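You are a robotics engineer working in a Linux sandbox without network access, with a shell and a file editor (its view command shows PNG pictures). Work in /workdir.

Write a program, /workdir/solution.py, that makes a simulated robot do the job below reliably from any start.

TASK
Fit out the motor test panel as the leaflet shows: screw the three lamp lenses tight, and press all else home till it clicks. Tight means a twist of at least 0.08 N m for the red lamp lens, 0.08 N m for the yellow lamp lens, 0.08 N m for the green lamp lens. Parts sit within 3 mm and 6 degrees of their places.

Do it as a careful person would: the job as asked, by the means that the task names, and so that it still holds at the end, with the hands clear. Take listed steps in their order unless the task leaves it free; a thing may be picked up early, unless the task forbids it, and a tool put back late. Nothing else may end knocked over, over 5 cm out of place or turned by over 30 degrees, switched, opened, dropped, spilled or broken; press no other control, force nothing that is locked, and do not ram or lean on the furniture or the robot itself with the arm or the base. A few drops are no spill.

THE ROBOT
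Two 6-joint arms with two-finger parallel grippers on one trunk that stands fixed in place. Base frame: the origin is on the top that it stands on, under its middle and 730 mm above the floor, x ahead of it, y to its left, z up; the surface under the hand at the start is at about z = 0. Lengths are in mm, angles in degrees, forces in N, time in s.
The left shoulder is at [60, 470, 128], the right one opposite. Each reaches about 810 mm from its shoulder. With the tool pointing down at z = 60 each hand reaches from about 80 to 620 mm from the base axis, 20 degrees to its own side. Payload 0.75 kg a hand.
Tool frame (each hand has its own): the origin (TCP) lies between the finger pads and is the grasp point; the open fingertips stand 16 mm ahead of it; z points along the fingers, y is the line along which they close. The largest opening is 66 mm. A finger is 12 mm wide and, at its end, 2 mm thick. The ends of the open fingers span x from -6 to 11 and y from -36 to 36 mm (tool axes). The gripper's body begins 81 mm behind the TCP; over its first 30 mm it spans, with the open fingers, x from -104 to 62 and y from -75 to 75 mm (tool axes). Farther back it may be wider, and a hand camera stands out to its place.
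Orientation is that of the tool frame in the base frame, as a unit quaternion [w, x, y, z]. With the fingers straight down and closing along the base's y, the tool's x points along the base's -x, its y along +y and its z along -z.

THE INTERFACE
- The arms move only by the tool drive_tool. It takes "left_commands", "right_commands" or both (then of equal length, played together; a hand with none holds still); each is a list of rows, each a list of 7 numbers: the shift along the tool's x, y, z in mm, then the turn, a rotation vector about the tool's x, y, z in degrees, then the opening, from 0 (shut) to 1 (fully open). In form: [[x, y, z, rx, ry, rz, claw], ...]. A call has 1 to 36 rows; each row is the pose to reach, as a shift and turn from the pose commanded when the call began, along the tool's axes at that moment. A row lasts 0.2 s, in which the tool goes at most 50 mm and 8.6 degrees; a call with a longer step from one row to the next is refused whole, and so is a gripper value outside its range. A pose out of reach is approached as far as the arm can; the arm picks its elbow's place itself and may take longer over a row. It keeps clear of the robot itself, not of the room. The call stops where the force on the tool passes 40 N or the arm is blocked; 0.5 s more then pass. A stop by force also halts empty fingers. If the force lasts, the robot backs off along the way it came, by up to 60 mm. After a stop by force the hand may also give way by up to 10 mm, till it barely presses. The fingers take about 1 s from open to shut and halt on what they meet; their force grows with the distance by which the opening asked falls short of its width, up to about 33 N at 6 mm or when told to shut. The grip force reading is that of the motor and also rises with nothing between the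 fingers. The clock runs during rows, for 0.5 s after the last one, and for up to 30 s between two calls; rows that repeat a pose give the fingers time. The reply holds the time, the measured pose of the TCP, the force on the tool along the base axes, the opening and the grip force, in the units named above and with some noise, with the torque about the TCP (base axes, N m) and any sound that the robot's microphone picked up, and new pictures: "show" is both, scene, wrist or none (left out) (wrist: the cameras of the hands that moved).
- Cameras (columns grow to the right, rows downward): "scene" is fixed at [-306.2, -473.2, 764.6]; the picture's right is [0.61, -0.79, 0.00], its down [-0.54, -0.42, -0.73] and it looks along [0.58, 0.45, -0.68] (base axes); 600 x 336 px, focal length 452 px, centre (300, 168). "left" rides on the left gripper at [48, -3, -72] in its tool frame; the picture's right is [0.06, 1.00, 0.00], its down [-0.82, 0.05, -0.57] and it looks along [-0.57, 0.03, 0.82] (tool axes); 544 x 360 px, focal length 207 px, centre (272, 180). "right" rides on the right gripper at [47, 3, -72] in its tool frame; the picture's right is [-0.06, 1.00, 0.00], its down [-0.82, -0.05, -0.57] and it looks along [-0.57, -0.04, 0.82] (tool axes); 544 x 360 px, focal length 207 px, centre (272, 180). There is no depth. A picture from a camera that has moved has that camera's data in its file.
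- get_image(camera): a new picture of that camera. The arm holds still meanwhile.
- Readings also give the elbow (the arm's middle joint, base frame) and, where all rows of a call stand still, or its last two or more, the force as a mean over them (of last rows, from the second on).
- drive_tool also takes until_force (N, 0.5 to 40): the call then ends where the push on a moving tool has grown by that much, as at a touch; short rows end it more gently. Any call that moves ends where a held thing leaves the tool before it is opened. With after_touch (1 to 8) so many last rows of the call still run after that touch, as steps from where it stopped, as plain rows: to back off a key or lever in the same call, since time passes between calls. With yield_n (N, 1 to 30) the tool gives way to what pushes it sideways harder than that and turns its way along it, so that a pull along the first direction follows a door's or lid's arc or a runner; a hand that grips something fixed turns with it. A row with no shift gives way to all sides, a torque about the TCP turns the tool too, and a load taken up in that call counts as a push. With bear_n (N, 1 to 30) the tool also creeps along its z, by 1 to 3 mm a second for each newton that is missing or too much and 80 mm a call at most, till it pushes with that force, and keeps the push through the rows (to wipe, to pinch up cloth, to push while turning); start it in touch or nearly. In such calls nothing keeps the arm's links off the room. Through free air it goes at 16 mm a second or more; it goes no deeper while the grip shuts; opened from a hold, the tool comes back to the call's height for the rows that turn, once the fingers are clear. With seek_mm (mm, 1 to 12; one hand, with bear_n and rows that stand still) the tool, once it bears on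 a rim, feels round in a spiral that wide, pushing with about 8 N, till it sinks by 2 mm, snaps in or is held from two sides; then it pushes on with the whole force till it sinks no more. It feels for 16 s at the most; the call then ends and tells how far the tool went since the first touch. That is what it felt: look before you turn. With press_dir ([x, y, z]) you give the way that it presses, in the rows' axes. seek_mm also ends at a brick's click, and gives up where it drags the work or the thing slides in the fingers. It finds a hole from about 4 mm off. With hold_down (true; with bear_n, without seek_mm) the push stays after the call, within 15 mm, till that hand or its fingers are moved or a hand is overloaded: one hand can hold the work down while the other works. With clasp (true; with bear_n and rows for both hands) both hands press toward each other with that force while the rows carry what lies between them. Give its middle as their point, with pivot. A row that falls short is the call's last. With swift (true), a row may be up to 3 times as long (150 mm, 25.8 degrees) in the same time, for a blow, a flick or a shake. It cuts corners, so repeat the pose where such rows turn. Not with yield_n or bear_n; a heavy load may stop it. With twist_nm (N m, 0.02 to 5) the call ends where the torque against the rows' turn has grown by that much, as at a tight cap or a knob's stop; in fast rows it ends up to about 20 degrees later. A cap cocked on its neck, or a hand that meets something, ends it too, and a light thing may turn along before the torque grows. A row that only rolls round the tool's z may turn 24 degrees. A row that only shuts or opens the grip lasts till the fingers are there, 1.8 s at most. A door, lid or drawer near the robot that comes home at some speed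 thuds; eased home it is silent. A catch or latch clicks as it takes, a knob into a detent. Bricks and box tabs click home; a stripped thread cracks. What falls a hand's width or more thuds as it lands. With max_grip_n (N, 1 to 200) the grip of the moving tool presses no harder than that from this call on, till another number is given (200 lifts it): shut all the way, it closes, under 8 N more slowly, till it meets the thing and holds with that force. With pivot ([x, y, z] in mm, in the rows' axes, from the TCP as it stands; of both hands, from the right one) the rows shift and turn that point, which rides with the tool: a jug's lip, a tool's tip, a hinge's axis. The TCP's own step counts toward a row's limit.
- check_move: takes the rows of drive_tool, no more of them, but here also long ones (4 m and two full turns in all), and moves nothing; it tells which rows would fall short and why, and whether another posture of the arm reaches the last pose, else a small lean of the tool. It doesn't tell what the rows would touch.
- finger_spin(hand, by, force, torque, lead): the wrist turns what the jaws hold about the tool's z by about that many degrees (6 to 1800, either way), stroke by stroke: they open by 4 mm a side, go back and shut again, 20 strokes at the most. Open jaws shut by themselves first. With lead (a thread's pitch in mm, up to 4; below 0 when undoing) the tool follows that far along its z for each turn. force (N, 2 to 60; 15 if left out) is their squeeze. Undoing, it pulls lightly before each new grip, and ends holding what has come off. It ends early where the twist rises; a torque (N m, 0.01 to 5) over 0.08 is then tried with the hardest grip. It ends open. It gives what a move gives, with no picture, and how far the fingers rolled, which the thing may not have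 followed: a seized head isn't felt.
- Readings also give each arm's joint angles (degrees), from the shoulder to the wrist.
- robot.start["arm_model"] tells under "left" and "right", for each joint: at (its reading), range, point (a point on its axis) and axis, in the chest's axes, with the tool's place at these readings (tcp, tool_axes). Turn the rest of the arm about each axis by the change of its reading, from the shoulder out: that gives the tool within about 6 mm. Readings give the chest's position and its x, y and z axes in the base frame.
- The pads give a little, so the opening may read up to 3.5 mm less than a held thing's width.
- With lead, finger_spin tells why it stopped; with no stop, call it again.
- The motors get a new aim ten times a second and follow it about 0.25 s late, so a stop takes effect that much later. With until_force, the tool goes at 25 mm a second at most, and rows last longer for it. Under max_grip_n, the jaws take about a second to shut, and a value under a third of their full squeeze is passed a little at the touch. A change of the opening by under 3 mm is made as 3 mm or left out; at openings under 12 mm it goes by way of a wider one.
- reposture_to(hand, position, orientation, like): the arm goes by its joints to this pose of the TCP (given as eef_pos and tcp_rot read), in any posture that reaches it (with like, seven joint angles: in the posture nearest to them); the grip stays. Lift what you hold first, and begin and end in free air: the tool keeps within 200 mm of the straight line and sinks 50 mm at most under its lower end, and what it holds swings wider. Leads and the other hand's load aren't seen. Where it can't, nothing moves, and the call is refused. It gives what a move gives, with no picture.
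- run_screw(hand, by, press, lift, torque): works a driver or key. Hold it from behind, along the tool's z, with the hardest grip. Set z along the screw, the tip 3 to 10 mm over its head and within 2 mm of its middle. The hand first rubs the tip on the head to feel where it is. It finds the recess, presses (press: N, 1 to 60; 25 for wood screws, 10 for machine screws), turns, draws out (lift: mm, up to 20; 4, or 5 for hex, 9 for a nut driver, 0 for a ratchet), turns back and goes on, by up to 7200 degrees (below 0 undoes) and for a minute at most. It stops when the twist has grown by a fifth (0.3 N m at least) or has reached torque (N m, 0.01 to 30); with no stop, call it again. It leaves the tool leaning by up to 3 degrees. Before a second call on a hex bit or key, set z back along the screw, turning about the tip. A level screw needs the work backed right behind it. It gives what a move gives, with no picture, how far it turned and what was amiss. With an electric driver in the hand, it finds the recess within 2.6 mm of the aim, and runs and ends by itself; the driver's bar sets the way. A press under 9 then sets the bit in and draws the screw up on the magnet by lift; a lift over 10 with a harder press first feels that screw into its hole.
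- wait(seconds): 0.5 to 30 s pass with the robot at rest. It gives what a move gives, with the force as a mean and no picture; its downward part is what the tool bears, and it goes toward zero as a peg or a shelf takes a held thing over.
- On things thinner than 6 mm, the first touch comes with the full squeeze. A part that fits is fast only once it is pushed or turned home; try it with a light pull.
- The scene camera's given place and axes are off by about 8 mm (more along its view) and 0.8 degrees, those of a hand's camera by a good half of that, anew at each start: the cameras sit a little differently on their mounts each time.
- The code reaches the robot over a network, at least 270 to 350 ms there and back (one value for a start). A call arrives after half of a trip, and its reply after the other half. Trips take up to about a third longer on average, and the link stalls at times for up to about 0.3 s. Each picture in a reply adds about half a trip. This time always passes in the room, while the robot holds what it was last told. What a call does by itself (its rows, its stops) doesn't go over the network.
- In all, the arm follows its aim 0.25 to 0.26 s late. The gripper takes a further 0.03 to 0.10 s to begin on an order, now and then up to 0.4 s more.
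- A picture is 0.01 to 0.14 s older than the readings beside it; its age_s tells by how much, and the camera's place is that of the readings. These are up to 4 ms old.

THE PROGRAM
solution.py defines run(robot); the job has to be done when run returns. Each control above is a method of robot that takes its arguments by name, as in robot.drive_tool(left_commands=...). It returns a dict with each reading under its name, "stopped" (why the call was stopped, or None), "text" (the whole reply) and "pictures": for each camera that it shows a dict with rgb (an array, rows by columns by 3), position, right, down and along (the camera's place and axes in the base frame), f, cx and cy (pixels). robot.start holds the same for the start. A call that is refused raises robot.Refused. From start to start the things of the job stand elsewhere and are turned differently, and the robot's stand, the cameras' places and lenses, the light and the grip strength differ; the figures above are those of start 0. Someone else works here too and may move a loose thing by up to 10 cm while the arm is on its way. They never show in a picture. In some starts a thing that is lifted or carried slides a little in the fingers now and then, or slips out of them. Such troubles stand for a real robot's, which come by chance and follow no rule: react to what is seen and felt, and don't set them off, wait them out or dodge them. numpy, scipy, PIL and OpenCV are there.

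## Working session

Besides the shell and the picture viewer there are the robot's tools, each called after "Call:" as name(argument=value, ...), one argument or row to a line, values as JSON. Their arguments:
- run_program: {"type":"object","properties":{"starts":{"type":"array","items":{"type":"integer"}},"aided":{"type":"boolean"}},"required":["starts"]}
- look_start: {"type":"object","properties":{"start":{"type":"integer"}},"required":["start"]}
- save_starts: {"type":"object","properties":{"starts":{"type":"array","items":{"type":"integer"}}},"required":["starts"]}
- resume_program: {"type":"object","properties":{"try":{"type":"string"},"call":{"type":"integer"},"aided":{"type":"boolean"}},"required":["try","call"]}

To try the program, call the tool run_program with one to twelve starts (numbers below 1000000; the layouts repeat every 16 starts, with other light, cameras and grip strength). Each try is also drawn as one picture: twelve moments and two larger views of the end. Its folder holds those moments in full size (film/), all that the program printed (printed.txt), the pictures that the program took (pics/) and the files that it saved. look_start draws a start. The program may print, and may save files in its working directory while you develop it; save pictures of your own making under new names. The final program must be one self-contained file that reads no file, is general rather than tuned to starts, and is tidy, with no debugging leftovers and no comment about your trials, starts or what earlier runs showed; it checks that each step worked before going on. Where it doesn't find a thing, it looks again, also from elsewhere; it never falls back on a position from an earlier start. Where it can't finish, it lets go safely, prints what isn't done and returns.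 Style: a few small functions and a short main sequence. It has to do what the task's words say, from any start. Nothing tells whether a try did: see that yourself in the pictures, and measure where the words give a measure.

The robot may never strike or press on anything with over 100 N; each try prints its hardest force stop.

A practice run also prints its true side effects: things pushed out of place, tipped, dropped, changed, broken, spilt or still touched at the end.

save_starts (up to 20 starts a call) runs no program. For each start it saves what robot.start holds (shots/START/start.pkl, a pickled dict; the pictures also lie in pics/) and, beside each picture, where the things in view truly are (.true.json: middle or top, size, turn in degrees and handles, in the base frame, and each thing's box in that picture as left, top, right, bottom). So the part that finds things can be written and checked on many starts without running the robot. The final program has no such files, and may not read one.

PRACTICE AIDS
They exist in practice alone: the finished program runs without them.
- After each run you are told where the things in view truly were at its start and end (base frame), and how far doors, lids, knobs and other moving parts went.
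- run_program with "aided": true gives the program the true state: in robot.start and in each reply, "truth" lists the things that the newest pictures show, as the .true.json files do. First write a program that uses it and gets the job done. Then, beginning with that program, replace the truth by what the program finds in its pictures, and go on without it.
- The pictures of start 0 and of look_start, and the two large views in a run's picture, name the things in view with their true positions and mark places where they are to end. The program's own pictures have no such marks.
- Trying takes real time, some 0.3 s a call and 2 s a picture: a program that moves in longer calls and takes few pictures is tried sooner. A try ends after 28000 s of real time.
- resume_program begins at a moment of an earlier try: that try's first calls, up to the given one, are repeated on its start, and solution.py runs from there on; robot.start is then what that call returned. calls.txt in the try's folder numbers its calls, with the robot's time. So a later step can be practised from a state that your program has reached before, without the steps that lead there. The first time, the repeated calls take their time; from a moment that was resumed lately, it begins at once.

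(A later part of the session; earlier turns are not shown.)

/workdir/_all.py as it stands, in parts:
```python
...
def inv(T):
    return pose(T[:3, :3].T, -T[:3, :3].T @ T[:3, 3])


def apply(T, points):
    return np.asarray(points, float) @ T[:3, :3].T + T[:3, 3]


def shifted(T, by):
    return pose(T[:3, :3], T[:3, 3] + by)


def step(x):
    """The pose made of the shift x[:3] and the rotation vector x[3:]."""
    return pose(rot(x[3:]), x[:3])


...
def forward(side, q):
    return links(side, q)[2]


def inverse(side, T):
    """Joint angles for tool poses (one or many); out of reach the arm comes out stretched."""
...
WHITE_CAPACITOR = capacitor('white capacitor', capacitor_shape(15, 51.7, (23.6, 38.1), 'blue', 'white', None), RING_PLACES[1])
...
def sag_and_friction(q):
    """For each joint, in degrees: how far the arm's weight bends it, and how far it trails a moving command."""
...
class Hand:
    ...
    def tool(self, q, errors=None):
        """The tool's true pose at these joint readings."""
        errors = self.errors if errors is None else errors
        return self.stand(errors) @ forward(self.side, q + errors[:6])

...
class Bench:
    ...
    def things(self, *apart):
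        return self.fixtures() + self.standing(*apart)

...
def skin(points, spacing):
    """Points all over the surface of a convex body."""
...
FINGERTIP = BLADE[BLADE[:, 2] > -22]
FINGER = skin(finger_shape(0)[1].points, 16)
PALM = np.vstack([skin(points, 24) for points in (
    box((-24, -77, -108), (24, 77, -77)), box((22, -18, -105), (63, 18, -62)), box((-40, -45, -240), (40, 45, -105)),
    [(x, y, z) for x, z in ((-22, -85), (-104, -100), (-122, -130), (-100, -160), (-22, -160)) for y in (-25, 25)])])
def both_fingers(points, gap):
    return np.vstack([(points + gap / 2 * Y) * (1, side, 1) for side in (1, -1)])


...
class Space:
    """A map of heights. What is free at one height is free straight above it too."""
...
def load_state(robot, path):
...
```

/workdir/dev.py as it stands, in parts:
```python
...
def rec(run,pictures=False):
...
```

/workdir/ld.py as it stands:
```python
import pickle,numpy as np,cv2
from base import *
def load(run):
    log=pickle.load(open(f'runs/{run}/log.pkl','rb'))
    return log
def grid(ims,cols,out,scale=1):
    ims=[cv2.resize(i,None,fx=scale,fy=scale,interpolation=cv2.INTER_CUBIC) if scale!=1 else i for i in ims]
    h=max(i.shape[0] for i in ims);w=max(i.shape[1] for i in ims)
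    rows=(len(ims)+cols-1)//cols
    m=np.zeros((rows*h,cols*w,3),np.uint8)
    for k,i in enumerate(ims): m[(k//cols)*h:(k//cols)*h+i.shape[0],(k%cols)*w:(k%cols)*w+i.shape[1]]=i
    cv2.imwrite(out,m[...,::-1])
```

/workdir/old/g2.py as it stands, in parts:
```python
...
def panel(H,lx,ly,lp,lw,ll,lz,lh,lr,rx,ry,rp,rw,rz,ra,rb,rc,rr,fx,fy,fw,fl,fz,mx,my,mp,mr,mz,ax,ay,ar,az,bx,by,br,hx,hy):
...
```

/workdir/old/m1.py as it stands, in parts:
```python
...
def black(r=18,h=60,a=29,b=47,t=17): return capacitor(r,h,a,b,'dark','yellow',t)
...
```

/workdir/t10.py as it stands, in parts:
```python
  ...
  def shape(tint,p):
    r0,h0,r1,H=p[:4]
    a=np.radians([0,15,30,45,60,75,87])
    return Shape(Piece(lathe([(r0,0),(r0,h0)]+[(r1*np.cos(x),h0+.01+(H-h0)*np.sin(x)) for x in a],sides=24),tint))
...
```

```bash
cd /workdir; cat a2.py a4.py a3.py x3.py; grep -v " find " runs/013_start69/notes.txt | head -120 | cut -c1-220
```

```text
from dev import *
r=rec(sys.argv[1])
for i in range(int(sys.argv[2]),int(sys.argv[3])+1):
    n,a,x=r[i]
    h='left' if 'left_commands' in a or a.get('hand')=='left' else 'right'
    rows=a.get(h+'_commands',[])
    print(i,n,h,'%.1fs'%x.get('clock',0),len(rows),np.array(rows[-1]) if rows else '',{k:v for k,v in a.items() if 'commands' not in k and k!='show'},'|',np.array(x[h+'_eef_pos']),np.array(x[h+'_joint angles'])[[0,1,3,4,5,6]],'F',np.array(x[h+'_contact_force']),'T',np.array(x[h+'_torque']),'g',x[h+'_finger_gap'],x[h+'_finger_force'],(x['stopped'] or '')[:50],x.get('heard') or '')
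    if len(sys.argv)>4 and x['stopped']: print(x['text'][:900])
from dev import *
r=rec(sys.argv[1]);last=None
for i in range(int(sys.argv[2]),int(sys.argv[3])+1):
    x=r[i][2]
    if x['pictures']:
        t=[(t['centre'],t['yaw'],t['tilt']) for t in x.get('truth') or [] if sys.argv[4] in t['name']]
        if t!=last: print(i,t)
        last=t
from dev import *
notes_pic(sys.argv[1],int(sys.argv[2]),int(sys.argv[3]),cols=int(sys.argv[4]) if len(sys.argv)>4 else 6)


LIMIT, ONLY = 2600, None
BENCH = []
_Bench, _run, _survey, _fit_out = Bench, run, survey, fit_out


class Bench(_Bench):
    def __init__(self, robot):
        super().__init__(robot)
        BENCH.append(self)


def fit_out(bench, kind, seat):
    save_state(bench, kind.name)
    if REC.clock > LIMIT or (ONLY and kind not in ONLY):
        return
    try:
        _fit_out(bench, kind, seat)
    except Trouble as trouble:
        note('GIVE UP', trouble)
        hands_off(bench)


def run(robot):
    _run(Recorder(robot))
30 91s tinted red lamp lens 0.95 0.98
30 91s tinted link plug 0.94 0.95
30 91s tinted link plug 0.88 0.97
30 91s tinted link plug 0.85 0.98
30 91s tinted fuse 0.73 0.33
30 91s tinted fuse 0.73 0.41
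30 91s tinted fuse 0.64 0.27
30 91s tinted orange relay 0.77 0.75
30 91s tinted yellow lamp lens 0.83 0.99
30 91s tinted black capacitor 0.55 0.89
30 91s tinted green lamp lens 0.93 0.99
30 91s tinted white capacitor 0.80 0.86
30 91s tinted blue timer 0.72 0.98
30 91s tinted fuse cover 0.77 0.18
30 91s survey [] [array([279.31, 102.54, 0. , 0. , 0. , 0.3 ]), array([578.75, -3.28, 0. , 0. , 0. , -0.41]), array([283.43, 397.68, -0. , -0. , -0. , 0.36]), array([286.06, -192.66, -0. , -0. , 0. , 0.23])]
32 126s locate black capacitor 0.55 309 [306.91 261.19 18.22] 90.43 [-0.27 -0.43 0.18]
32 126s tinted black capacitor 0.55 0.85
32 126s take 6.16 left [306.81 258.57 26.22] 0.43 59.60 75.60
33 133s last look 0.57 175 [-0.1 -0.71 -0.7 ]
35 137s at grip [0.21 0.02 -0. 0.03 -0.02 -0.14] [0.4 0.6 -2.2]
36 139s shut 58.90 59.60 [0.26 -0.05 0.22 0.05 -0.01 -0.07] [-1.4 0.9 -0.7]
37 141s in hand 0.55 0.48 199 0.56 177 [-0.18 -0. 0.08 -0.04 2.84 0.26] [-2.02 0.06 0.82 -0.25 17.5 0.49]
37 141s deliver 4.15 False [120.85 256.33 26.69] 6.92 75.60
38 146s in hand 0.53 0.50 178 0.61 202 [-0.1 -0.22 -0.01 -1.5 1.38 -0.59] [-2.25 0.12 0.93 -0.37 18.96 0.05]
42 154s put down [0.12 -0.54 0.03 0.02 -0.04 -0.02] [-0.6 2.3 -2. ]
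46 162s locate black capacitor 0.64 341 [121.75 255.33 17.81] 90.01 [1.62 -2.13 -0.13]
46 162s tinted black capacitor 0.64 0.88
46 162s take 1.13 left [114.42 251.16 18.23] 45.01 35.80 51.80
47 167s last look 0.74 167 [-0.06 0.03 -0.56]
49 171s at grip [-0.05 -0.16 -0.15 0.26 -0.07 0.05] [0.6 3.1 -2. ]
50 173s shut 34.30 35.80 [-0.13 -0.45 -0.04 0.08 -0.14 0.18] [0.4 1. -0.3]
51 175s in hand 0.73 0.73 183 0.74 183 [-0.18 -0.09 -0.22 -0.36 -0.06 -0.26] [-0.06 -0.09 -0.53 -0.44 -0.46 -0.39]
51 175s deliver 0.63 True [350.61 208.51 71.39] 45.12 51.80
52 181s in hand 0.72 0.71 183 0.72 183 [0.03 -0.01 -0.12 -0.13 -0.09 -0.05] [0.06 0. -0.27 0.18 -0.22 0.34]
52 181s panel 0.71 345 [-0.73 0.6 0.5 ]
54 186s above [0.09 -0.31 12.81 0.06 0.22 0.16] [2. -1. -0.9]
56 190s feel 0 [0.51 0.1 6.87 0.03 -0.06 0.02] [2.6 -4.5 0.8]
57 195s feel 1.50 [0.46 -0.08 6.03 0.24 0.01 0.4 ] [2.6 -6.5 0.9]
58 197s push 10 [0.38 -0.11 5.47 0.2 -0.21 0.38] [6.8 -4.9 8.4]
59 198s push 14 [0.37 0.2 4.69 0.12 -0.28 0.49] [2.2 -7.8 8.9]
60 200s push 18 [0.08 -0.13 3.62 0.31 -0.23 0.66] [9.9 -8.9 12.5]
61 202s > drive_tool heard: snap
61 202s push 22 [-0.17 0.61 0.43 0.67 -0.27 0.48] [11.6 -12.5 15.1]
64 207s HOME black capacitor
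66 213s locate white capacitor 0.79 277 [195.67 497.56 23.44] 90.95 [0.62 -0.31 -0.65]
66 213s tinted white capacitor 0.79 0.92
66 213s take 1.35 left [201.57 511.12 28.76] 45.95 30.20 46.20
67 217s > drive_tool left hand out of reach, approached as far as the arm can: row 11 (row 11: the arm would meet the robot's body; short by 3.0 mm and 4.0 degrees)
67 217s TROUBLE the left hand was stopped: a pose is out of reach
73 228s locate white capacitor 0.80 284 [195.5 497.6 23.07] 90.42 [-0.18 0.05 -1.33]
73 228s tinted white capacitor 0.80 0.88
73 228s take 1.37 left [201.25 510.72 29.43] 40.42 30.20 46.20
74 231s > drive_tool left hand out of reach, approached as far as the arm can: row 5 (row 5: the arm would meet the robot's body; short by 7.0 mm and 6.0 degrees)
74 231s TROUBLE the left hand was stopped: a pose is out of reach
79 242s locate white capacitor 0.81 290 [195.23 497.49 23.62] 92.06 [-0.27 -0.12 -0.5 ]
79 242s tinted white capacitor 0.81 0.84
79 242s take 1.77 left [198.57 505.19 34.78] 37.06 30.20 46.20
80 248s > drive_tool left hand out of reach, approached as far as the arm can: row 23 (row 23: the arm would meet the robot's body; short by 0.0 mm and 6.0 degrees)
80 248s TROUBLE the left hand was stopped: a pose is out of reach
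86 262s locate white capacitor 0.79 308 [195.56 497.3 23.31] 90.45 [0.33 -0.18 -1.56]
86 262s tinted white capacitor 0.79 0.87
86 262s take 1.43 left [201.11 509.96 30.22] 35.45 30.20 46.20
87 269s > drive_tool left hand out of reach, approached as far as the arm can: row 25 (row 25: the arm would meet the robot's body; short by 13.0 mm and 0.0 degrees)
87 269s TROUBLE the left hand was stopped: a pose is out of reach
93 280s locate white capacitor 0.79 306 [195.47 497.63 23.57] 90.34 [-0.09 0.33 -0.57]
93 280s tinted white capacitor 0.79 0.88
93 280s take 2.00 left [199.42 506.63 33.65] 45.34 30.20 46.20
94 285s > drive_tool left hand out of reach, approached as far as the arm can: row 15 (row 15: the arm would meet the robot's body; short by 1.0 mm and 3.0 degrees)
94 285s TROUBLE the left hand was stopped: a pose is out of reach
100 298s locate white capacitor 0.80 274 [195.63 497.29 23.22] 91.33 [0.16 -0.34 -0.95]
100 298s tinted white capacitor 0.80 0.92
100 298s take 1.67 left [204.78 518.3 27.79] 51.33 30.20 46.20
101 304s last look 0.83 134 [-0.19 0.7 -0.61]
103 308s at grip [0.25 0.29 0.33 -0.2 0.17 0.09] [-1.5 -1.5 -1.1]
104 310s shut 28.50 30.20 [0.44 0.33 0.34 -0.19 0.11 0.13] [-0.5 -0.5 -0.2]
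105 312s in hand 0.72 0.72 122 0.71 122 [0.04 0.19 0. 0.28 -0.41 -0.31] [0.09 0.17 -0.16 0.27 -0.51 -0.29]
105 312s deliver 0.45 True [347.22 148.14 82.37] 37.93 46.20
106 318s in hand 0.52 0.33 122 0.72 116 [-0. -0.08 0.01 -0.2 -0.01 -0.24] [1.09 -0.15 0.38 -0.43 -6.96 0.73]
106 318s SLID
106 318s panel 0.81 229 [0.84 -0.53 -0.36]
109 324s above [-0.3 0.13 12.32 -0.03 0.11 0.22] [-0.7 0.2 -2.4]
111 328s feel 0 [-0.37 0.58 3.17 -0.11 0.05 -0.04] [1.3 2. 0.8]
112 330s push 10 [-0.34 0.37 0.91 0.06 0.07 0.02] [2.4 -3.4 5.6]
113 331s push 14 [-0.4 0.43 0.81 0.11 0.07 -0.09] [4.5 -8.1 14.2]
114 333s > drive_tool heard: snap
114 333s push 18 [-0.42 -0.06 -0.26 0.02 -0.31 -0.04] [5.5 -9. 15.4]
117 339s HOME white capacitor
120 347s locate orange relay 0.82 269 [306.66 -202.06 26.36] 90.05 [-0.38 0.34 -0.41]
120 347s tinted orange relay 0.82 0.82
120 347s take 5.30 right [306.82 -196.36 32.97] 20.05 34 50.00
121 354s last look 0.84 138 [0.17 0.12 0.24]
123 358s at grip [0.37 0.26 -0.02 -0.12 -0.19 -0.22] [-0.5 -0.7 -1.7]
124 360s shut 33.10 34 [0.38 0.19 0.14 -0.12 -0.19 -0.22] [-0.3 -0.3 0.6]
125 362s in hand 0.90 0.89 147 0.90 147 [-0.02 -0.09 -0.04 0.44 -0.01 0.38] [-0.02 -0.1 -0.04 0.48 -0.01 0.4 ]
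125 362s deliver 4.16 False [251.89 -425.93 23.49] 20.34 50.00
126 368s in hand 0.89 0.88 147 0.90 147 [0.03 0.03 0.03 -0.16 0.03 -0.03] [0.08 0.07 0.05 -0.36 0.13 -0.16]
130 376s put down [0.21 -0.34 0.48 -0.11 0.03 -0.09] [-0.9 0.2 -2.1]
134 384s locate orange relay 0.83 324 [246.53 -426.48 17.36] 89.64 [0.32 -0.14 -0.03]
134 384s tinted orange relay 0.83 0.85
134 384s take 1.05 right [256.5 -426.49 17.77] 44.65 34 50.00
135 389s last look 0.91 117 [-0.11 -0.01 -0.38]
137 393s at grip [-0.37 0.02 0.9 0.02 0.22 0.03] [-1.4 -0.5 -0.5]
138 395s shut 33.10 34 [-0.09 -0.03 0.69 -0.08 0.1 0.03] [0.2 -0.4 -0.4]
139 397s in hand 0.83 0.84 121 0.84 121 [0.05 -0.17 -0.04 -0.22 -0.71 -0.13] [0.04 -0.14 -0.22 0. -1.4 -0.31]
139 397s deliver 0.52 True [351.43 66.79 70.81] 43.55 50.00
140 403s in hand 0.82 0.84 121 0.86 120 [-0.02 -0.04 -0.13 0.3 -1.05 -0.22] [0.02 -0.11 -0.2 0.37 -1.68 -0.3 ]
140 403s panel 0.81 311 [0.07 0.05 0.43]
146 414s above [-1.02 -1.12 11.13 -0.18 0.13 0.01] [-3.2 -5.7 -3.2]
148 418s feel 0 [-0.22 0.49 9.09 0.15 0.08 -0.14] [0.1 2.5 2. ]
149 423s feel 1.50 [-0.11 0.12 7.43 0.06 0.2 -0.16] [1.3 5. 2.3]
150 428s feel 3 [-0.04 -0.17 5.79 -0.07 0.14 -0.22] [-1.4 0.9 2.3]
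151 430s push 10 [-0.01 -0.26 5.82 0.06 0.23 -0.08] [6.6 11. 9.8]
152 431s push 14 [-0.02 -0.49 5.52 0.07 0.33 -0.16] [5.6 10.4 10.3]
153 433s push 18 [-0.23 -1.22 4.73 -0. 0.31 0.07] [6.1 11.1 13.4]
154 435s push 22 [-0.32 -2.01 1.69 -0.29 0.31 0.34] [16.2 23.3 18.6]
155 440s push 16 [-0.3 -2.07 1.51 0.02 0.11 0.21] [10.2 14.9 15.5]
156 442s push 27 [-0.41 -1.98 1.6 0.02 0.09 0.24] [12.3 18.8 20. ]
157 443s > drive_tool stopped in row 3 (right hand): the force on the tool passed its limit at 40 N (the readings are from after the stop); the commanded pose is now the measured one
164 461s panel 0.88 300 [-0.21 -0.42 0.21]
164 461s over seat 0.72 432 [0.12 -0.26 2.01] 3.93
```

```bash
cd /workdir; python3 a4.py 013_start69 60 112 black | cut -c1-200
```

```text
65 [([351.0, 206.0, 63.0], 32.0, 3)]
106 [([349.0, 202.0, 64.0], 31.0, 8)]
```

```bash
cd /workdir; python3 a2.py 013_start69 60 108 | cut -c1-330
```

```text
60 drive_tool left 199.9s 4 [ 5.2  -0.6   2.08  0.06  0.66 -0.12  0.  ] {} | [355.  208.2  76.3] [  28.6    0.1  134.7   76.9   27.1 -102.8] F [ 9.9 -8.9 12.5] T [-0.33 -0.1  -0.19] g 34.3 33.2  
61 drive_tool left 201.6s 4 [ 5.4  -0.55  2.27  0.04  0.67 -0.12  0.  ] {} | [354.8 208.9  73.1] [  28.6    0.5  134.9   77.2   26.9 -103.6] F [ 11.6 -12.5  15.1] T [-0.36 -0.15 -0.19] g 34.3 32.9  snap
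62 drive_tool left 203.7s 6 [-27.69   4.13  -9.67  -0.61  -4.21   0.93   0.  ] {} | [354.9 209.1  73.5] [  28.2    0.6  134.9   77.9   27.6 -104.6] F [-1.7  0.2 -1.9] T [ 0.36 -0.22  0.16] g 34.3 32.9  
63 drive_tool left 205.2s 2 [0.   0.   0.   0.   0.   0.   0.78] {'max_grip_n': 200} | [354.9 208.1  74.1] [  28.3    0.6  134.9   78.4   27.6 -104.8] F [-0.1 -0.9  0. ] T [ 0.18 -0.12  0.09] g 52.3 0.1  
64 drive_tool left 207.3s 6 [-41.19  -2.4  -39.09  -0.06  -0.36  -0.02   0.78] {} | [354.6 206.8 132. ] [ 28.4  -7.4 130.3  59.   32.3 -82.2] F [ 3.  -0.1  0.7] T [-0.03  0.05 -0.11] g 52.3 0.1  
65 drive_tool left 210.8s 13 [ 256.55   24.81 -237.9   -16.67   43.42  -35.      1.  ] {} | [236.2 535.6 109.6] [-22.  -28.8 140.4   1.6  68.1 -51.1] F [-2.8  0.4 -2.4] T [ 0.04 -0.21  0.  ] g 65.9 0.0  
66 drive_tool left 213.4s 8 [ -20.69 -114.28    9.88    1.11   18.56    0.07    1.  ] {} | [200.7 425.1 100.7] [ 19.7 -22.3 139.5  -1.5  80.4  -8.6] F [ 2.1 -1.2  0.5] T [0.01 0.12 0.06] g 65.9 0.0  
67 drive_tool left 217.3s 17 [ 28.27  77.26  24.03  50.36  19.78 -83.5    0.7 ] {} | [205.1 484.9  85.7] [-25.6  -7.1 136.9  14.4  86.9  12.1] F [-7.  -4.8 -1.5] T [ 0.22 -0.22 -0.04] g 46.0 0.0  
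68 wait right 218.8s 0  {'seconds': 0.5} | [ 266.9 -445.7  261.4] [  8.9 -27.9 110.2  -2.3  98.    8.4] F [ 0.2  0.2 -0.1] T [0.   0.01 0.01] g 65.9 0.1  
69 drive_tool left 221.3s 8 [ 34.37  -3.46 -43.21   0.04   0.09   0.3    0.7 ] {} | [208.2 486.2 140.2] [-25.9 -12.9 130.5  14.7  99.1  15.4] F [ 3.3  0.2 -2.1] T [ 0.12 -0.06  0.02] g 46.0 0.0  
70 wait right 222.7s 0  {'seconds': 0.5} | [ 266.9 -445.7  261.4] [  8.9 -27.9 110.2  -2.3  98.    8.4] F [0.  0.1 0.4] T [-0.02 -0.02 -0.02] g 65.9 0.0  
71 reposture_to left 223.8s 0  {'hand': 'left', 'position': [209.43973895332368, 486.558063322045, 142.771367323111], 'orientation': [-0.2943593325057612, -0.35145786579999405, 0.8751694001482982, -0.15462364947880303], 'like': [-25.9, -12.9, 0.0, 130.5, 14.7, 99.1, 15.4]} | [208.2 486.  140.3] [-25.8 -12.9 130.5  14.7  99.1  15
72 drive_tool left 226.1s 7 [-41.84 -50.13  19.49  -8.31 -20.28  10.93   1.  ] {} | [259.8 463.9 102. ] [ -6.9 -13.3 131.6   8.9  78.3  21.5] F [7.5 1.  1.5] T [-0.14  0.2  -0.04] g 65.9 0.0  
73 drive_tool left 228.3s 6 [ -3.98 110.8   -3.27  -0.49  -0.66  -0.09   1.  ] {} | [206.  559.6 100.2] [-32.4 -17.2 135.4   0.7  79.6  -1.4] F [ 1.  -0.8 -2.3] T [ 0.   -0.17  0.03] g 65.9 0.0  
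74 drive_tool left 231.1s 9 [ 19.45 -45.05  24.23  17.56  21.72 -32.38   0.7 ] {} | [204.8 522.6  85.9] [-37.3  -9.3 136.7  13.3  84.3  14.1] F [1.9 0.5 2.5] T [ 0.26 -0.19 -0.04] g 46.0 0.1  
75 wait right 232.7s 0  {'seconds': 0.5} | [ 266.9 -445.7  261.4] [  8.9 -27.9 110.2  -2.3  98.    8.4] F [ 0.7  0.3 -0.7] T [-0.03 -0.02 -0.02] g 65.9 0.0  
76 wait right 234.1s 0  {'seconds': 0.5} | [ 266.9 -445.7  261.4] [  8.9 -27.9 110.2  -2.3  98.    8.4] F [ 1.5 -0.8  0.5] T [ 0.03  0.   -0.04] g 65.9 0.2  
77 reposture_to left 235.2s 0  {'hand': 'left', 'position': [205.76385209240922, 523.0930797343979, 87.7565944287862], 'orientation': [-0.24017167996003835, -0.45486788699904784, 0.8425538065035408, -0.1597368231454102], 'like': [-37.3, -9.3, 0.0, 136.8, 13.3, 84.3, 14.3]} | [203.7 521.7  85.1] [-37.3  -9.3 136.9  13.3  84.3  14
78 drive_tool left 237.7s 8 [  2.93 -30.52 -15.36 -12.66 -14.79  22.93   1.  ] {} | [232.6 511.7 101. ] [-18.9 -16.4 134.5   4.8  79.5  10.6] F [ 0.9  1.9 -0.8] T [-0.08  0.09 -0.01] g 65.9 0.2  
79 drive_tool left 241.8s 15 [  3.23 -39.37  -4.23  -0.   -31.56 -60.64   1.  ] {} | [250.6 478.  106.2] [ 14.1 -25.  140.1 -16.7  70.4 111.6] F [ 1.2 -2.1 -1.4] T [0.12 0.09 0.02] g 65.9 0.0  
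80 drive_tool left 248.1s 23 [-16.94  46.93  27.06  44.11  37.93 149.36   0.7 ] {} | [202.9 499.8  85.4] [-24.3 -14.4 139.2   9.2  81.5 -86.9] F [-6.3 -4.  -1.9] T [ 0.26 -0.23  0.03] g 46.0 0.0  
81 wait right 249.5s 0  {'seconds': 0.5} | [ 266.9 -445.7  261.4] [  8.9 -27.9 110.2  -2.3  98.    8.4] F [-0.7 -0.5  0.2] T [-0.02  0.01 -0.01] g 65.9 0.1  
82 drive_tool left 251.9s 8 [ -6.51 -24.85 -49.15  -0.    -0.14   0.43   0.7 ] {} | [205.1 499.9 140.2] [-24.5 -19.6 132.    9.4  94.2 -85.4] F [ 1.2 -0.3 -2.5] T [0.08 0.09 0.01] g 46.0 0.0  
83 wait right 253.3s 0  {'seconds': 0.5} | [ 266.9 -445.7  261.4] [  8.9 -27.9 110.2  -2.3  98.    8.4] F [ 0.7  0.3 -0.1] T [ 0.01  0.01 -0.01] g 65.9 0.0  
84 reposture_to left 254.4s 0  {'hand': 'left', 'position': [206.27019535601323, 500.3622501855241, 142.7022382484664], 'orientation': [-0.061574035312531424, 0.48067553496752385, 0.843811317942607, -0.23052576422382043], 'like': [-24.5, -19.6, 0.0, 132.0, 9.4, 94.2, -85.4]} | [205.  500.  140.3] [-24.6 -19.6 132.    9.5  94.2 -
85 drive_tool left 258.1s 14 [ 15.58  54.36   4.46 -28.24  -1.92 -29.69   1.  ] {} | [237.5 535.  108.9] [-21.5 -28.4 140.3   1.5  67.9 -50.8] F [-1.9  0.8 -3. ] T [ 0.02 -0.2  -0.02] g 65.9 0.1  
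86 drive_tool left 262.0s 14 [-49.98 -64.43  11.15  -8.2   16.02  59.67   1.  ] {} | [250.7 455.6  99.4] [ 20.2 -22.8 139.9 -16.2  70.1 -61.8] F [ 2.1  0.4 -1. ] T [-0.01 -0.04  0.01] g 65.9 0.0  
87 drive_tool left 268.7s 28 [  47.68  -42.41   29.29   68.55    4.65 -141.15    0.7 ] {} | [207.2 506.9  98.6] [-37.6 -12.4 137.6  17.7  86.6  24.1] F [1.4 0.1 5.5] T [-0.13  0.2  -0.07] g 46.0 0.1  
88 wait right 270.3s 0  {'seconds': 0.5} | [ 266.9 -445.7  261.4] [  8.9 -27.9 110.2  -2.3  98.    8.4] F [-0.7  0.6  0.1] T [ 0.03  0.02 -0.04] g 65.9 0.1  
89 drive_tool left 272.8s 8 [ 32.79  -0.54 -44.06  -0.01   0.15   0.31   0.7 ] {} | [205.6 505.9 150.2] [-37.9 -17.7 131.6  17.9  98.4  27.1] F [-0.5 -0.7 -2.1] T [0.15 0.   0.  ] g 46.0 0.0  
90 wait right 274.1s 0  {'seconds': 0.5} | [ 266.9 -445.7  261.4] [  8.9 -27.9 110.2  -2.3  98.    8.4] F [ 0.1 -0.5 -0.6] T [ 0.   -0.02 -0.03] g 65.9 0.1  
91 reposture_to left 275.2s 0  {'hand': 'left', 'position': [206.61827120797986, 506.4173965347263, 152.76130280816594], 'orientation': [-0.25401554196584153, -0.5276529233939405, 0.7902989488265688, -0.1802389202066212], 'like': [-37.9, -17.7, 0.0, 131.6, 17.9, 98.4, 27.1]} | [205.7 506.  150.3] [-37.9 -17.7 131.6  17.9  98.4  
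92 drive_tool left 277.3s 6 [-41.99 -59.47  29.76  -2.4  -18.01   5.76   1.  ] {} | [266.9 498.  101.4] [-20.2 -13.7 132.3  13.5  75.7  36.2] F [2.9 0.6 0.2] T [-0.19  0.16 -0.04] g 65.9 0.1  
93 drive_tool left 280.0s 8 [-23.75  83.47  -8.43  -9.52  -0.4   28.55   1.  ] {} | [204.8 558.9 101.1] [-32.5 -17.6 135.6   0.8  79.8  -1.5] F [-1.6  0.3 -0.4] T [ 0.    0.01 -0.01] g 65.9 0.1  
94 drive_tool left 284.7s 24 [ 23.99 -47.47  21.02  34.75 -24.81 142.48   0.7 ] {} | [201.6 518.8  88.3] [ -37.6   -8.3  136.4   13.9   86.4 -111.3] F [ 1.1 -1.   3.6] T [ 0.31 -0.17  0.02] g 46.0 0.0  
95 wait right 286.2s 0  {'seconds': 0.5} | [ 266.9 -445.7  261.4] [  8.9 -27.9 110.2  -2.3  98.    8.4] F [1.1 0.3 0.3] T [-0.02 -0.02 -0.02] g 65.9 0.0  
96 drive_tool left 288.7s 8 [-21.77 -26.29 -43.73   0.31  -0.14   0.36   0.7 ] {} | [198.9 517.  141.4] [ -37.8  -14.   130.8   14.1   99.  -108.8] F [ 0.6  0.1 -2.2] T [ 0.   -0.02  0.01] g 46.0 0.1  
97 wait right 290.1s 0  {'seconds': 0.5} | [ 266.9 -445.7  261.4] [  8.9 -27.9 110.2  -2.3  98.    8.4] F [0.4 0.2 0.2] T [ 0.01 -0.02  0.01] g 65.9 0.0  
98 reposture_to left 291.2s 0  {'hand': 'left', 'position': [200.0623120485024, 517.5251386783427, 143.92452530097302], 'orientation': [0.030559414498594003, 0.5337348730115661, 0.7809298434556875, -0.32301979369243905], 'like': [-37.8, -14.0, 0.0, 130.8, 14.1, 99.0, -108.8]} | [199.  517.2 141.5] [ -37.8  -14.   130.8   14.1   
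99 drive_tool left 294.9s 14 [-16.48  60.1   12.8  -31.75  20.06  -9.17   1.  ] {} | [252.8 510.6 108.8] [-13.2 -26.6 139.1   1.4  67.3 -72.4] F [-2.7  0.3 -2.6] T [ 0.01 -0.29 -0.03] g 65.9 0.0  
100 drive_tool left 298.0s 10 [-45.68 -88.58   9.68   5.68  17.92 -29.69   1.  ] {} | [201.6 425.6 100.9] [ 19.3 -22.2 139.4  -1.5  80.5  -8.8] F [ 0.4  1.3 -0.9] T [0.05 0.13 0.  ] g 65.9 0.2  
101 drive_tool left 304.2s 23 [ 29.16  85.35  25.17  54.26  23.81 -81.35   0.7 ] {} | [210.5 516.1  83.3] [-42.7   3.1 133.2  20.   92.2  17.1] F [-1.9 -1.8 -0.8] T [ 0.14 -0.04  0.  ] g 46.0 0.0  
102 drive_tool left 306.3s 5 [-26.84   0.83  20.27  -0.    -0.07  -0.2    0.7 ] {} | [210.3 516.1  49.6] [-42.7   8.8 134.8  19.9  85.3  14.8] F [-3.4 -4.6 -0.5] T [ 0.26 -0.15  0.11] g 46.0 0.1  
103 drive_tool left 308.1s 5 [-17.48   0.25  13.72  -0.02  -0.05  -0.13   0.7 ] {} | [211.  516.9  27.8] [-42.8  13.  135.2  20.1  81.   13.3] F [-1.5 -1.5 -1.1] T [ 0.02 -0.05  0.04] g 46.0 0.0  
104 drive_tool left 309.8s 2 [0. 0. 0. 0. 0. 0. 0.] {'max_grip_n': 200} | [211.1 517.   27.8] [-42.8  13.  135.2  20.2  81.   13.3] F [-0.5 -0.5 -0.2] T [-0.03  0.11 -0.08] g 28.5 33.0  
105 drive_tool left 311.9s 6 [ 43.63  -0.72 -34.91   0.09   0.33   0.22   0.  ] {} | [211.7 516.2  82.3] [-42.6   3.6 133.1  20.1  92.2  17.4] F [ 1.4  0.9 -3.2] T [0.15 0.   0.01] g 28.5 32.9  
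106 drive_tool left 318.0s 24 [ 229.74 -263.14  194.73   -7.13  -73.77   77.      0.  ] {} | [346.  149.5 133.7] [ 61.6   4.3 110.9 -40.   50.6  81.9] F [-1.4  4.8 -2.8] T [0.14 0.08 0.17] g 28.5 32.7  
107 drive_tool left 320.6s 6 [23.65  0.89 33.12  0.32  6.79 -0.91  0.  ] {} | [346.9 146.8  93. ] [ 58.8   8.8 110.8 -32.5  46.4  77.4] F [-2.4  3.5 -2.7] T [ 0.01 -0.07 -0.07] g 28.5 33.0  
108 drive_tool left 322.3s 4 [ 0.  0.  0. -0.  0.  0.  0.] {} | [347.4 146.5  93.4] [ 58.8   8.7 111.  -33.   46.   77.9] F [ 2.  -1.9 -0.9] T [-0.08  0.06  0.06] g 28.5 32.9  
```

```bash
cd /workdir; python3 - <<'E'
from dev import *
r=rec('013_start69')
for i,(n,a,x) in enumerate(r):
    t=[(t['centre'],t['yaw'],t['tilt']) for t in x.get('truth') or [] if 'black' in t['name'] and 'cap' in t['name']]
    if x['pictures'] and t: print(i,t)
E
```

```text
0 [([308.0, 259.0, 18.0], -91.0, 90)]
2 [([308.0, 259.0, 18.0], -91.0, 90)]
3 [([308.0, 259.0, 18.0], -91.0, 90)]
4 [([308.0, 259.0, 18.0], -91.0, 90)]
5 [([308.0, 259.0, 18.0], -91.0, 90)]
6 [([308.0, 259.0, 18.0], -91.0, 90)]
7 [([308.0, 259.0, 18.0], -91.0, 90)]
9 [([308.0, 259.0, 18.0], -91.0, 90)]
10 [([308.0, 259.0, 18.0], -91.0, 90)]
11 [([308.0, 259.0, 18.0], -91.0, 90)]
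12 [([308.0, 259.0, 18.0], -91.0, 90)]
13 [([308.0, 259.0, 18.0], -91.0, 90)]
14 [([308.0, 259.0, 18.0], -91.0, 90)]
15 [([308.0, 259.0, 18.0], -91.0, 90)]
16 [([308.0, 259.0, 18.0], -91.0, 90)]
17 [([308.0, 259.0, 18.0], -91.0, 90)]
18 [([308.0, 259.0, 18.0], -91.0, 90)]
19 [([308.0, 259.0, 18.0], -91.0, 90)]
20 [([308.0, 259.0, 18.0], -91.0, 90)]
21 [([308.0, 259.0, 18.0], -91.0, 90)]
23 [([308.0, 259.0, 18.0], -91.0, 90)]
24 [([308.0, 259.0, 18.0], -91.0, 90)]
25 [([308.0, 259.0, 18.0], -91.0, 90)]
26 [([308.0, 259.0, 18.0], -91.0, 90)]
27 [([308.0, 259.0, 18.0], -91.0, 90)]
28 [([308.0, 259.0, 18.0], -91.0, 90)]
29 [([308.0, 259.0, 18.0], -91.0, 90)]
31 [([308.0, 259.0, 18.0], -91.0, 90)]
32 [([308.0, 259.0, 18.0], -91.0, 90)]
33 [([308.0, 259.0, 18.0], -91.0, 90)]
37 [([309.0, 259.0, 73.0], -91.0, 90)]
38 [([121.0, 257.0, 74.0], -60.0, 90)]
45 [([123.0, 254.0, 18.0], -61.0, 90)]
46 [([123.0, 254.0, 18.0], -61.0, 90)]
47 [([123.0, 254.0, 18.0], -61.0, 90)]
51 [([123.0, 252.0, 72.0], -60.0, 90)]
52 [([351.0, 205.0, 117.0], 31.0, 0)]
65 [([351.0, 206.0, 63.0], 32.0, 3)]
66 [([351.0, 206.0, 63.0], 32.0, 3)]
67 [([351.0, 206.0, 63.0], 32.0, 3)]
72 [([351.0, 206.0, 63.0], 32.0, 3)]
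73 [([351.0, 206.0, 63.0], 32.0, 3)]
74 [([351.0, 206.0, 63.0], 32.0, 3)]
78 [([351.0, 206.0, 63.0], 32.0, 3)]
79 [([351.0, 206.0, 63.0], 32.0, 3)]
85 [([351.0, 206.0, 63.0], 32.0, 3)]
86 [([351.0, 206.0, 63.0], 32.0, 3)]
87 [([351.0, 206.0, 63.0], 32.0, 3)]
92 [([351.0, 206.0, 63.0], 32.0, 3)]
93 [([351.0, 206.0, 63.0], 32.0, 3)]
94 [([351.0, 206.0, 63.0], 32.0, 3)]
99 [([351.0, 206.0, 63.0], 32.0, 3)]
100 [([351.0, 206.0, 63.0], 32.0, 3)]
101 [([351.0, 206.0, 63.0], 32.0, 3)]
105 [([351.0, 206.0, 63.0], 32.0, 3)]
106 [([349.0, 202.0, 64.0], 31.0, 8)]
119 [([349.0, 203.0, 64.0], 31.0, 8)]
120 [([349.0, 203.0, 64.0], 31.0, 8)]
121 [([349.0, 203.0, 64.0], 31.0, 8)]
125 [([349.0, 203.0, 64.0], 31.0, 8)]
126 [([349.0, 203.0, 64.0], 31.0, 8)]
133 [([349.0, 203.0, 64.0], 31.0, 8)]
134 [([349.0, 203.0, 64.0], 31.0, 8)]
135 [([349.0, 203.0, 64.0], 31.0, 8)]
139 [([349.0, 203.0, 64.0], 31.0, 8)]
140 [([349.0, 203.0, 64.0], 31.0, 8)]
163 [([349.0, 203.0, 64.0], 31.0, 7)]
164 [([349.0, 203.0, 64.0], 31.0, 7)]
177 [([349.0, 203.0, 64.0], 31.0, 7)]
178 [([349.0, 203.0, 64.0], 31.0, 7)]
179 [([349.0, 203.0, 64.0], 31.0, 7)]
183 [([349.0, 203.0, 64.0], 31.0, 7)]
184 [([349.0, 203.0, 64.0], 31.0, 7)]
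196 [([349.0, 203.0, 64.0], 31.0, 7)]
198 [([349.0, 203.0, 64.0], 31.0, 7)]
199 [([349.0, 203.0, 64.0], 31.0, 7)]
203 [([349.0, 203.0, 64.0], 31.0, 7)]
205 [([349.0, 203.0, 64.0], 31.0, 7)]
219 [([349.0, 203.0, 64.0], 31.0, 7)]
220 [([349.0, 203.0, 64.0], 31.0, 7)]
221 [([349.0, 203.0, 64.0], 31.0, 7)]
228 [([349.0, 203.0, 64.0], 31.0, 7)]
229 [([349.0, 203.0, 64.0], 31.0, 7)]
244 [([349.0, 203.0, 64.0], 31.0, 7)]
245 [([349.0, 203.0, 64.0], 31.0, 7)]
246 [([349.0, 203.0, 64.0], 31.0, 7)]
250 [([349.0, 203.0, 64.0], 31.0, 7)]
251 [([349.0, 203.0, 64.0], 31.0, 7)]
266 [([349.0, 203.0, 64.0], 31.0, 7)]
267 [([349.0, 203.0, 64.0], 31.0, 7)]
268 [([349.0, 203.0, 64.0], 31.0, 7)]
272 [([349.0, 203.0, 64.0], 31.0, 7)]
273 [([349.0, 203.0, 64.0], 31.0, 7)]
286 [([349.0, 203.0, 64.0], 31.0, 7)]
287 [([349.0, 203.0, 64.0], 31.0, 7)]
288 [([349.0, 203.0, 64.0], 31.0, 7)]
292 [([349.0, 203.0, 64.0], 31.0, 7)]
293 [([349.0, 203.0, 64.0], 31.0, 7)]
305 [([349.0, 203.0, 64.0], 31.0, 7)]
306 [([349.0, 203.0, 64.0], 31.0, 7)]
307 [([349.0, 203.0, 64.0], 31.0, 7)]
311 [([349.0, 203.0, 64.0], 31.0, 7)]
312 [([349.0, 203.0, 64.0], 31.0, 7)]
324 [([350.0, 203.0, 64.0], 31.0, 7)]
325 [([350.0, 203.0, 64.0], 31.0, 7)]
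326 [([350.0, 203.0, 64.0], 31.0, 7)]
330 [([350.0, 203.0, 64.0], 31.0, 7)]
331 [([350.0, 203.0, 64.0], 31.0, 7)]
342 [([350.0, 203.0, 64.0], 31.0, 7)]
343 [([350.0, 203.0, 64.0], 31.0, 7)]
345 [([350.0, 203.0, 64.0], 31.0, 7)]
354 [([350.0, 203.0, 64.0], 31.0, 7)]
355 [([350.0, 203.0, 64.0], 31.0, 7)]
367 [([349.0, 203.0, 64.0], 31.0, 7)]
419 [([350.0, 203.0, 64.0], 31.0, 6)]
420 [([350.0, 203.0, 64.0], 31.0, 6)]
422 [([350.0, 203.0, 64.0], 31.0, 6)]
423 [([350.0, 203.0, 64.0], 31.0, 6)]
424 [([350.0, 203.0, 64.0], 31.0, 6)]
428 [([350.0, 203.0, 64.0], 31.0, 6)]
429 [([350.0, 203.0, 64.0], 31.0, 6)]
438 [([350.0, 203.0, 64.0], 31.0, 6)]
489 [([350.0, 203.0, 64.0], 31.0, 6)]
490 [([350.0, 203.0, 64.0], 31.0, 6)]
492 [([350.0, 203.0, 64.0], 31.0, 6)]
493 [([350.0, 203.0, 64.0], 31.0, 6)]
494 [([350.0, 203.0, 64.0], 31.0, 6)]
498 [([350.0, 203.0, 64.0], 31.0, 6)]
499 [([350.0, 203.0, 64.0], 31.0, 6)]
506 [([350.0, 203.0, 64.0], 31.0, 6)]
556 [([350.0, 203.0, 64.0], 31.0, 6)]
557 [([350.0, 203.0, 64.0], 31.0, 6)]
```

```bash
cd /workdir; cat dev.py src/y_rec.py; ls runs/013_start69 | head -40
```

```text
"""development helpers: loads the src parts into one namespace"""
import glob,pickle,os,sys,time,json
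_src=''.join(open(f).read() for f in sorted(glob.glob('/workdir/src/[a-y]_*.py')))
open('/workdir/_all.py','w').write(_src)
exec(compile(_src,'/workdir/_all.py','exec'),globals())
from ld import grid,load
np.set_printoptions(suppress=True,precision=2,linewidth=200)
def rgb8(v,gamma=1.): return np.clip(255*(np.clip(v.rgb*v.balance,0,255)/255)**gamma,0,255).astype(np.uint8)
def dots(im,v,things,M,others=(),spacing=1.5):
    for t in things:
        s=outline(t.shape,t.T,v,[o for o in others if o is not t],spacing=spacing)
        if not len(s): continue
        u,_=v.pixels(apply(t.T,s[:,:3]));g,su=find_edges(t.shape,s,u,v,2)
        for p,a,b in zip(u@M[:,:2].T+M[:,2],g,su): cv2.circle(im,tuple(np.round(p).astype(int)),1,(0,255,255) if abs(a)<.8 and b>.3 else (255,0,255),-1)
    return im
def draw(v,things,scale=2,gamma=.9,others=()):
    M=np.array([[scale,0,(scale-1)/2],[0,scale,(scale-1)/2]],float)
    return dots(cv2.warpAffine(rgb8(v,gamma),M,(int(544*scale),int(360*scale)),flags=cv2.INTER_CUBIC),v,things,M,others,5/scale)
def crop(v,things,c=None,w=45,size=260,others=(),gamma=.9):
    c=things[0].middle if c is None else c
    uv,z=v.pixels(c[None]);r=v.f*w/z[0];sc=size/(2*r)
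    M=np.array([[sc,0,size/2-sc*uv[0,0]],[0,sc,size/2-sc*uv[0,1]]])
    return dots(cv2.warpAffine(rgb8(v,gamma),M,(size,size),flags=cv2.INTER_CUBIC),v,things,M,others,max(1.5,5/sc))
def rec(run,pictures=False):
    f=open('/workdir/runs/%s/rec.pkl'%run,'rb');out=[]
    while True:
        try: n,a,r=pickle.load(f)
        except EOFError: return out
        if isinstance(r,dict):
            if pictures:
                for p in r['pictures'].values(): p['rgb']=cv2.imdecode(p['rgb'],1)
            out.append((n,a,r))
def notes_pic(run,lo,hi,out='v/a.png',cols=7):
    fs=[f for f in sorted(glob.glob('/workdir/runs/%s/n/*.jpg'%run)) if lo<=int(os.path.basename(f)[:4])<=hi]
    grid([cv2.imread(f)[...,::-1] for f in fs],cols,out)
def top_view(B,c,w=90,size=420,tools=(),apart=()):
    sp=Space(B.things(*apart));im=np.zeros((size,size,3),np.uint8)+(60,90,70);sc=size/(2*w)
    px=lambda P:np.round(np.c_[size/2-(P[:,1]-c[1])*sc,size/2-(P[:,0]-c[0])*sc]).astype(np.int32)
    im=im.astype(np.uint8);ps=[(apply(t.T,t.shape[k].points),t) for t in B.things() for k in t.shape.solids]
    for P,t in sorted(ps,key=lambda x:x[0][:,2].max()):
        z=P[:,2].max();col=(int(min(255,90+z*3)),)*3 if not hasattr(t,'kind') else (int(min(255,120+z*3)),90,60)
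        h=cv2.convexHull(px(P));cv2.fillConvexPoly(im,h,col);cv2.polylines(im,[h],True,(0,0,0))
    for T,g in tools:
        for p in px(apply(T,both_fingers(FINGERTIP,g))): cv2.circle(im,tuple(p),1,(0,255,255),-1)
    return im
import os, pickle, time
np.set_printoptions(suppress=True, precision=2, linewidth=200)
START = int(os.getcwd().split('start')[-1].split('_')[0]) if 'start' in os.getcwd() else -1
REC = None
NOTE_N = [0]


def _dots(im, v, things, M):
    for t in things:
        s = outline(t.shape, t.T, v, spacing=2)
        if not len(s):
            continue
        u, _ = v.pixels(apply(t.T, s[:, :3]))
        g, su = find_edges(t.shape, s, u, v, 2)
        for p, a, b in zip(u @ M[:, :2].T + M[:, 2], g, su):
            cv2.circle(im, tuple(np.round(p).astype(int)), 1, (0, 255, 255) if abs(a) < .8 and b > .3 else (255, 0, 255), -1)
    return im


def _crop(v, things, w=50, size=240):
    uv, z = v.pixels(things[0].middle[None])
    w = max(w * .7, np.linalg.norm(np.ptp(things[0].shape.corners, axis=0)) * .65)
    sc = size / (2 * v.f * w / max(z[0], 30))
    M = np.array([[sc, 0, size / 2 - sc * uv[0, 0]], [0, sc, size / 2 - sc * uv[0, 1]]])
    im = np.clip(255 * (np.clip(v.rgb * v.balance, 0, 255) / 255) ** .8, 0, 255).astype(np.uint8)
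    return _dots(cv2.warpAffine(im, M, (size, size), flags=cv2.INTER_CUBIC), v, things, M)


def note(*what, views=(), things=()):
    text = ' '.join(('%.2f' % w if isinstance(w, (float, np.floating)) else ' '.join(str(w).split()).replace('[ ', '[')) for w in what)
    line = '%d %.0fs %s' % (REC.n if REC else 0, REC.clock if REC else 0, text)
    if REC and REC.live:
        open('notes.txt', 'a').write(line + '\n')
    else:
        print(line)
    for v in views:
        os.makedirs('n', exist_ok=True)
        im = _crop(v, things)
        cv2.putText(im, line[:34], (2, 12), 0, .42, (255, 255, 255))
        NOTE_N[0] += 1
        cv2.imwrite('n/%04d_%04d.jpg' % (REC.n if REC else 0, NOTE_N[0]), im[..., ::-1])


class Recorder:
    """Logs every call and its reply."""
    live = True

    def __init__(self, robot):
        global REC
        REC, self.robot, self.n, self.clock, self.Refused = self, robot, 0, 0, robot.Refused
        self.file, self.start, self.truth = open('rec.pkl', 'wb'), robot.start, {}
        self.keep('start', {}, robot.start)

    def keep(self, name, args, reply):
        slim = dict(reply) if isinstance(reply, dict) else reply
        if isinstance(reply, dict):
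            self.clock = reply.get('clock', self.clock)
            slim['pictures'] = {k: {**p, 'rgb': cv2.imencode('.png', np.asarray(p['rgb']))[1]} for k, p in (reply.get('pictures') or {}).items()}
            self.truth = reply.get('truth', self.truth)
            extra = [l for l in reply.get('text', '').split('\n') if l and not l.startswith(("stops so far", 'left_', 'right_', 'clock', 'chest', 'left joints', 'right joints'))]
            if extra and name not in ('start', 'get_image'):
                note('   >', name, ' | '.join(e[:260] for e in extra if 'picture' not in e and 'truth' not in e[:8])) if any('picture' not in e and 'truth' not in e[:8] for e in extra) else None
        pickle.dump((name, args, slim), self.file)
        self.file.flush()

    def __getattr__(self, name):
        def call(**args):
            try:
                reply = getattr(self.robot, name)(**args)
            except self.robot.Refused as refusal:
                note('   > REFUSED', name, refusal)
                self.keep(name, args, str(refusal))
                raise
            self.n += 1
            self.keep(name, args, reply)
            return reply
        return call


def save_state(bench, tag):
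    index = {id(t): k for k, t in enumerate(bench.hands)}
    state = dict(hands=[{k: v for k, v in h.__dict__.items() if k not in ('robot', 'reply', 'load')} for h in bench.hands],
                 parts=[{k: v for k, v in p.__dict__.items() if k not in ('kind', 'shape', 'found')} for p in bench.parts], panel=bench.panel.T, leaflet=bench.leaflet.T,
                 boards={k: b.T for k, b in bench.boards.items()}, sightings=[(index[id(s[0])], s[1], *s[3:]) for s in bench.sightings])
    pickle.dump(state, open('state_%d.pkl' % REC.n, 'wb'))


def load_state(robot, path):
    state, bench = pickle.load(open(path, 'rb')), Bench.__new__(Bench)
    bench.parts = [Part(kind) for kind in LEAFLET_ORDER for _ in kind.seats]
    for p, d in zip(bench.parts, state['parts']):
        p.__dict__.update(d)
    bench.robot = robot
    bench.hands, bench.ruled_out, bench.chance = [], [], np.random.default_rng(0)
    for d in state['hands']:
        h = Hand.__new__(Hand)
        h.__dict__.update({'shunned': [], 'goal': d['q'], 'aim_known': True, **d}, robot=robot, reply={}, clicked=False, load=None)
        bench.hands.append(h)
    bench.trunk, bench.panel, bench.leaflet = Thing(TRUNK, np.eye(4)), Thing(PANEL, state['panel']), Thing(LEAFLET, state['leaflet'])
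    bench.boards = {1: Thing(FUSE_BOARD, state['boards'][1]), -1: Thing(RELAY_BOARD, state['boards'][-1])}
    bench.sightings = [(bench.hands[s[0]], s[1], bench.panel, *s[2:]) for s in state['sightings']]
    return bench
calls.txt
film
film.png
n
notes.txt
pics
printed.txt
rec.pkl
solution.py
state_117.pkl
state_175.pkl
state_195.pkl
state_218.pkl
state_243.pkl
state_265.pkl
state_284.pkl
state_30.pkl
state_304.pkl
state_323.pkl
state_341.pkl
state_420.pkl
state_490.pkl
state_64.pkl
```

```bash
cd /workdir; cat > t15.py <<'E'
from dev import *
r=rec('013_start69')
B=load_state(None,'runs/013_start69/state_64.pkl')
h=B.hands[0]
def qof(x,n='left'): return np.array(x[n+'_joint angles'])[[0,1,3,4,5,6]]
q0=qof(r[105][2]); rows=np.array(r[106][1]['left_commands'])
aim=forward(1,q0-sag_and_friction(q0)[0])
white=B.parts[1]; black=B.parts[0]
print(black.T, black.state)
# load pose: from truth at 105
t=[t for t in r[105][2]['truth'] if 'white' in t['name']][0]; print(t)
t6=[t for t in r[106][2]['truth'] if 'white' in t['name']][0]; print(t6)
qe=qof(r[106][2]); Te=h.tool(qe)
seat=B.panel.T@WHITE_CAPACITOR.seats[0]
LT=inv(Te)@shifted(seat,55*Z)
sp=Space(B.things(white))
for row in rows:
    T=aim@step(row[:6]); q=inverse(1,T); q=q+sag_and_friction(q)[0]
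    Tt=h.tool(q)
    P=apply(Tt@LT,skin(white.shape.corners,3))
    Pb=apply(inv(black.T),P)
    d=np.hypot(np.maximum(np.hypot(Pb[:,0],Pb[:,1])-17.8,0),np.maximum(Pb[:,2]-59.6,0)).min()
    F=apply(inv(black.T)@Tt,np.vstack([both_fingers(np.vstack([FINGERTIP,FINGER]),29),PALM]))
    f=np.hypot(np.maximum(np.hypot(F[:,0],F[:,1])-17.8,0),np.maximum(F[:,2]-59.6,0)).min()
    print(q.round(1),Tt[:3,3].round(0),'low',P[:,2].min().round(1),'d',d.round(1),'hand',f.round(1))
E
python3 t15.py
```

```text
[[  1.    -0.01   0.   350.68]
 [  0.01   1.     0.   207.87]
 [  0.     0.     1.    33.1 ]
 [  0.     0.     0.     1.  ]] home
{'name': 'white capacitor', 'centre': [198.0, 495.0, 78.0], 'size': [30.0, 30.0, 52.0], 'yaw': -23.0, 'tilt': 90, 'foot_top_z': [60.0, 96.0]}
{'name': 'white capacitor', 'centre': [353.0, 147.0, 111.0], 'size': [30.0, 30.0, 52.0], 'yaw': -172.0, 'tilt': 7, 'foot_top_z': [84.0, 139.0]}
[-42.3  -0.2 130.8  20.5  97.3  19.7] [209. 520. 108.] low 87.7 d 281.3 hand 302.0
[-42.2  -3.6 129.1  20.8 102.2  21.4] [208. 519. 132.] low 111.9 d 283.0 hand 304.0
[-36.5  -1.7 128.   17.2  99.   24.8] [214. 519. 118.] low 95.0 d 281.9 hand 299.4
[-30.7  -1.3 126.9  13.8  96.1  28.1] [222. 518. 110.] low 82.9 d 280.4 hand 286.4
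[-24.9  -0.8 125.9  10.4  93.3  31.4] [233. 517. 103.] low 71.8 d 278.3 hand 270.7
[-19.2  -0.4 124.8   7.1  90.5  34.8] [245. 514.  97.] low 62.1 d 274.8 hand 252.9
[-13.4   0.1 123.7   3.7  87.6  38.1] [259. 510.  92.] low 53.8 d 269.4 hand 234.7
[ -7.6   0.6 122.6   0.4  84.8  41.5] [275. 503.  88.] low 47.0 d 261.5 hand 215.8
[ -1.9   1.  121.6  -3.   81.9  44.8] [292. 493.  85.] low 41.7 d 250.8 hand 195.8
[  3.9   1.4 120.5  -6.3  79.   48.1] [310. 479.  84.] low 37.9 d 236.9 hand 174.3
[  9.6   1.9 119.4  -9.6  76.2  51.5] [328. 462.  84.] low 35.7 d 219.6 hand 151.3
[ 15.4   2.3 118.3 -12.9  73.3  54.8] [345. 440.  85.] low 35.2 d 198.7 hand 126.7
[ 21.2   2.7 117.3 -16.3  70.4  58.1] [360. 415.  87.] low 36.3 d 174.2 hand 100.9
[ 26.9   3.2 116.2 -19.6  67.5  61.5] [373. 385.  91.] low 39.0 d 146.0 hand 75.8
[ 32.7   3.6 115.1 -22.9  64.6  64.8] [382. 351.  95.] low 43.2 d 114.4 hand 56.2
[ 38.4   4.  114.1 -26.2  61.8  68.2] [387. 313. 101.] low 48.9 d 79.8 hand 37.5
[ 44.2   4.4 113.  -29.6  58.9  71.5] [386. 273. 108.] low 56.0 d 42.8 hand 27.0
[ 50.    4.8 111.9 -32.9  56.   74.9] [380. 231. 115.] low 64.3 d 5.3 hand 14.0
[ 55.7   5.2 110.9 -36.2  53.1  78.2] [368. 188. 123.] low 73.7 d 0.0 hand 13.5
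[ 61.5   5.6 109.8 -39.5  50.2  81.6] [349. 144. 132.] low 84.1 d 33.5 hand 37.4
[ 61.3   4.6 110.3 -39.4  50.4  81.3] [348. 148. 137.] low 88.5 d 30.2 hand 38.1
[ 61.3   4.6 110.3 -39.4  50.4  81.3] [348. 148. 137.] low 88.5 d 30.2 hand 38.1
[ 61.3   4.6 110.3 -39.4  50.4  81.3] [348. 148. 137.] low 88.5 d 30.2 hand 38.1
[ 61.3   4.6 110.3 -39.4  50.4  81.3] [348. 148. 137.] low 88.5 d 30.2 hand 38.1
```

```bash
cd /workdir; grep -h "robot's body" runs/*/notes.txt | wc -l; grep -c "robot's body" runs/*/notes.txt | grep -v ":0"; grep -h "out of reach, " runs/01[0-3]*/notes.txt | grep -v "robot's body" | cut -c1-250 | head -20
```

```text
39
runs/007_start2/notes.txt:2
runs/009_start34/notes.txt:23
runs/009_start36/notes.txt:4
runs/011_start50/notes.txt:1
runs/011_start61/notes.txt:2
runs/013_start66/notes.txt:2
runs/013_start69/notes.txt:5
```

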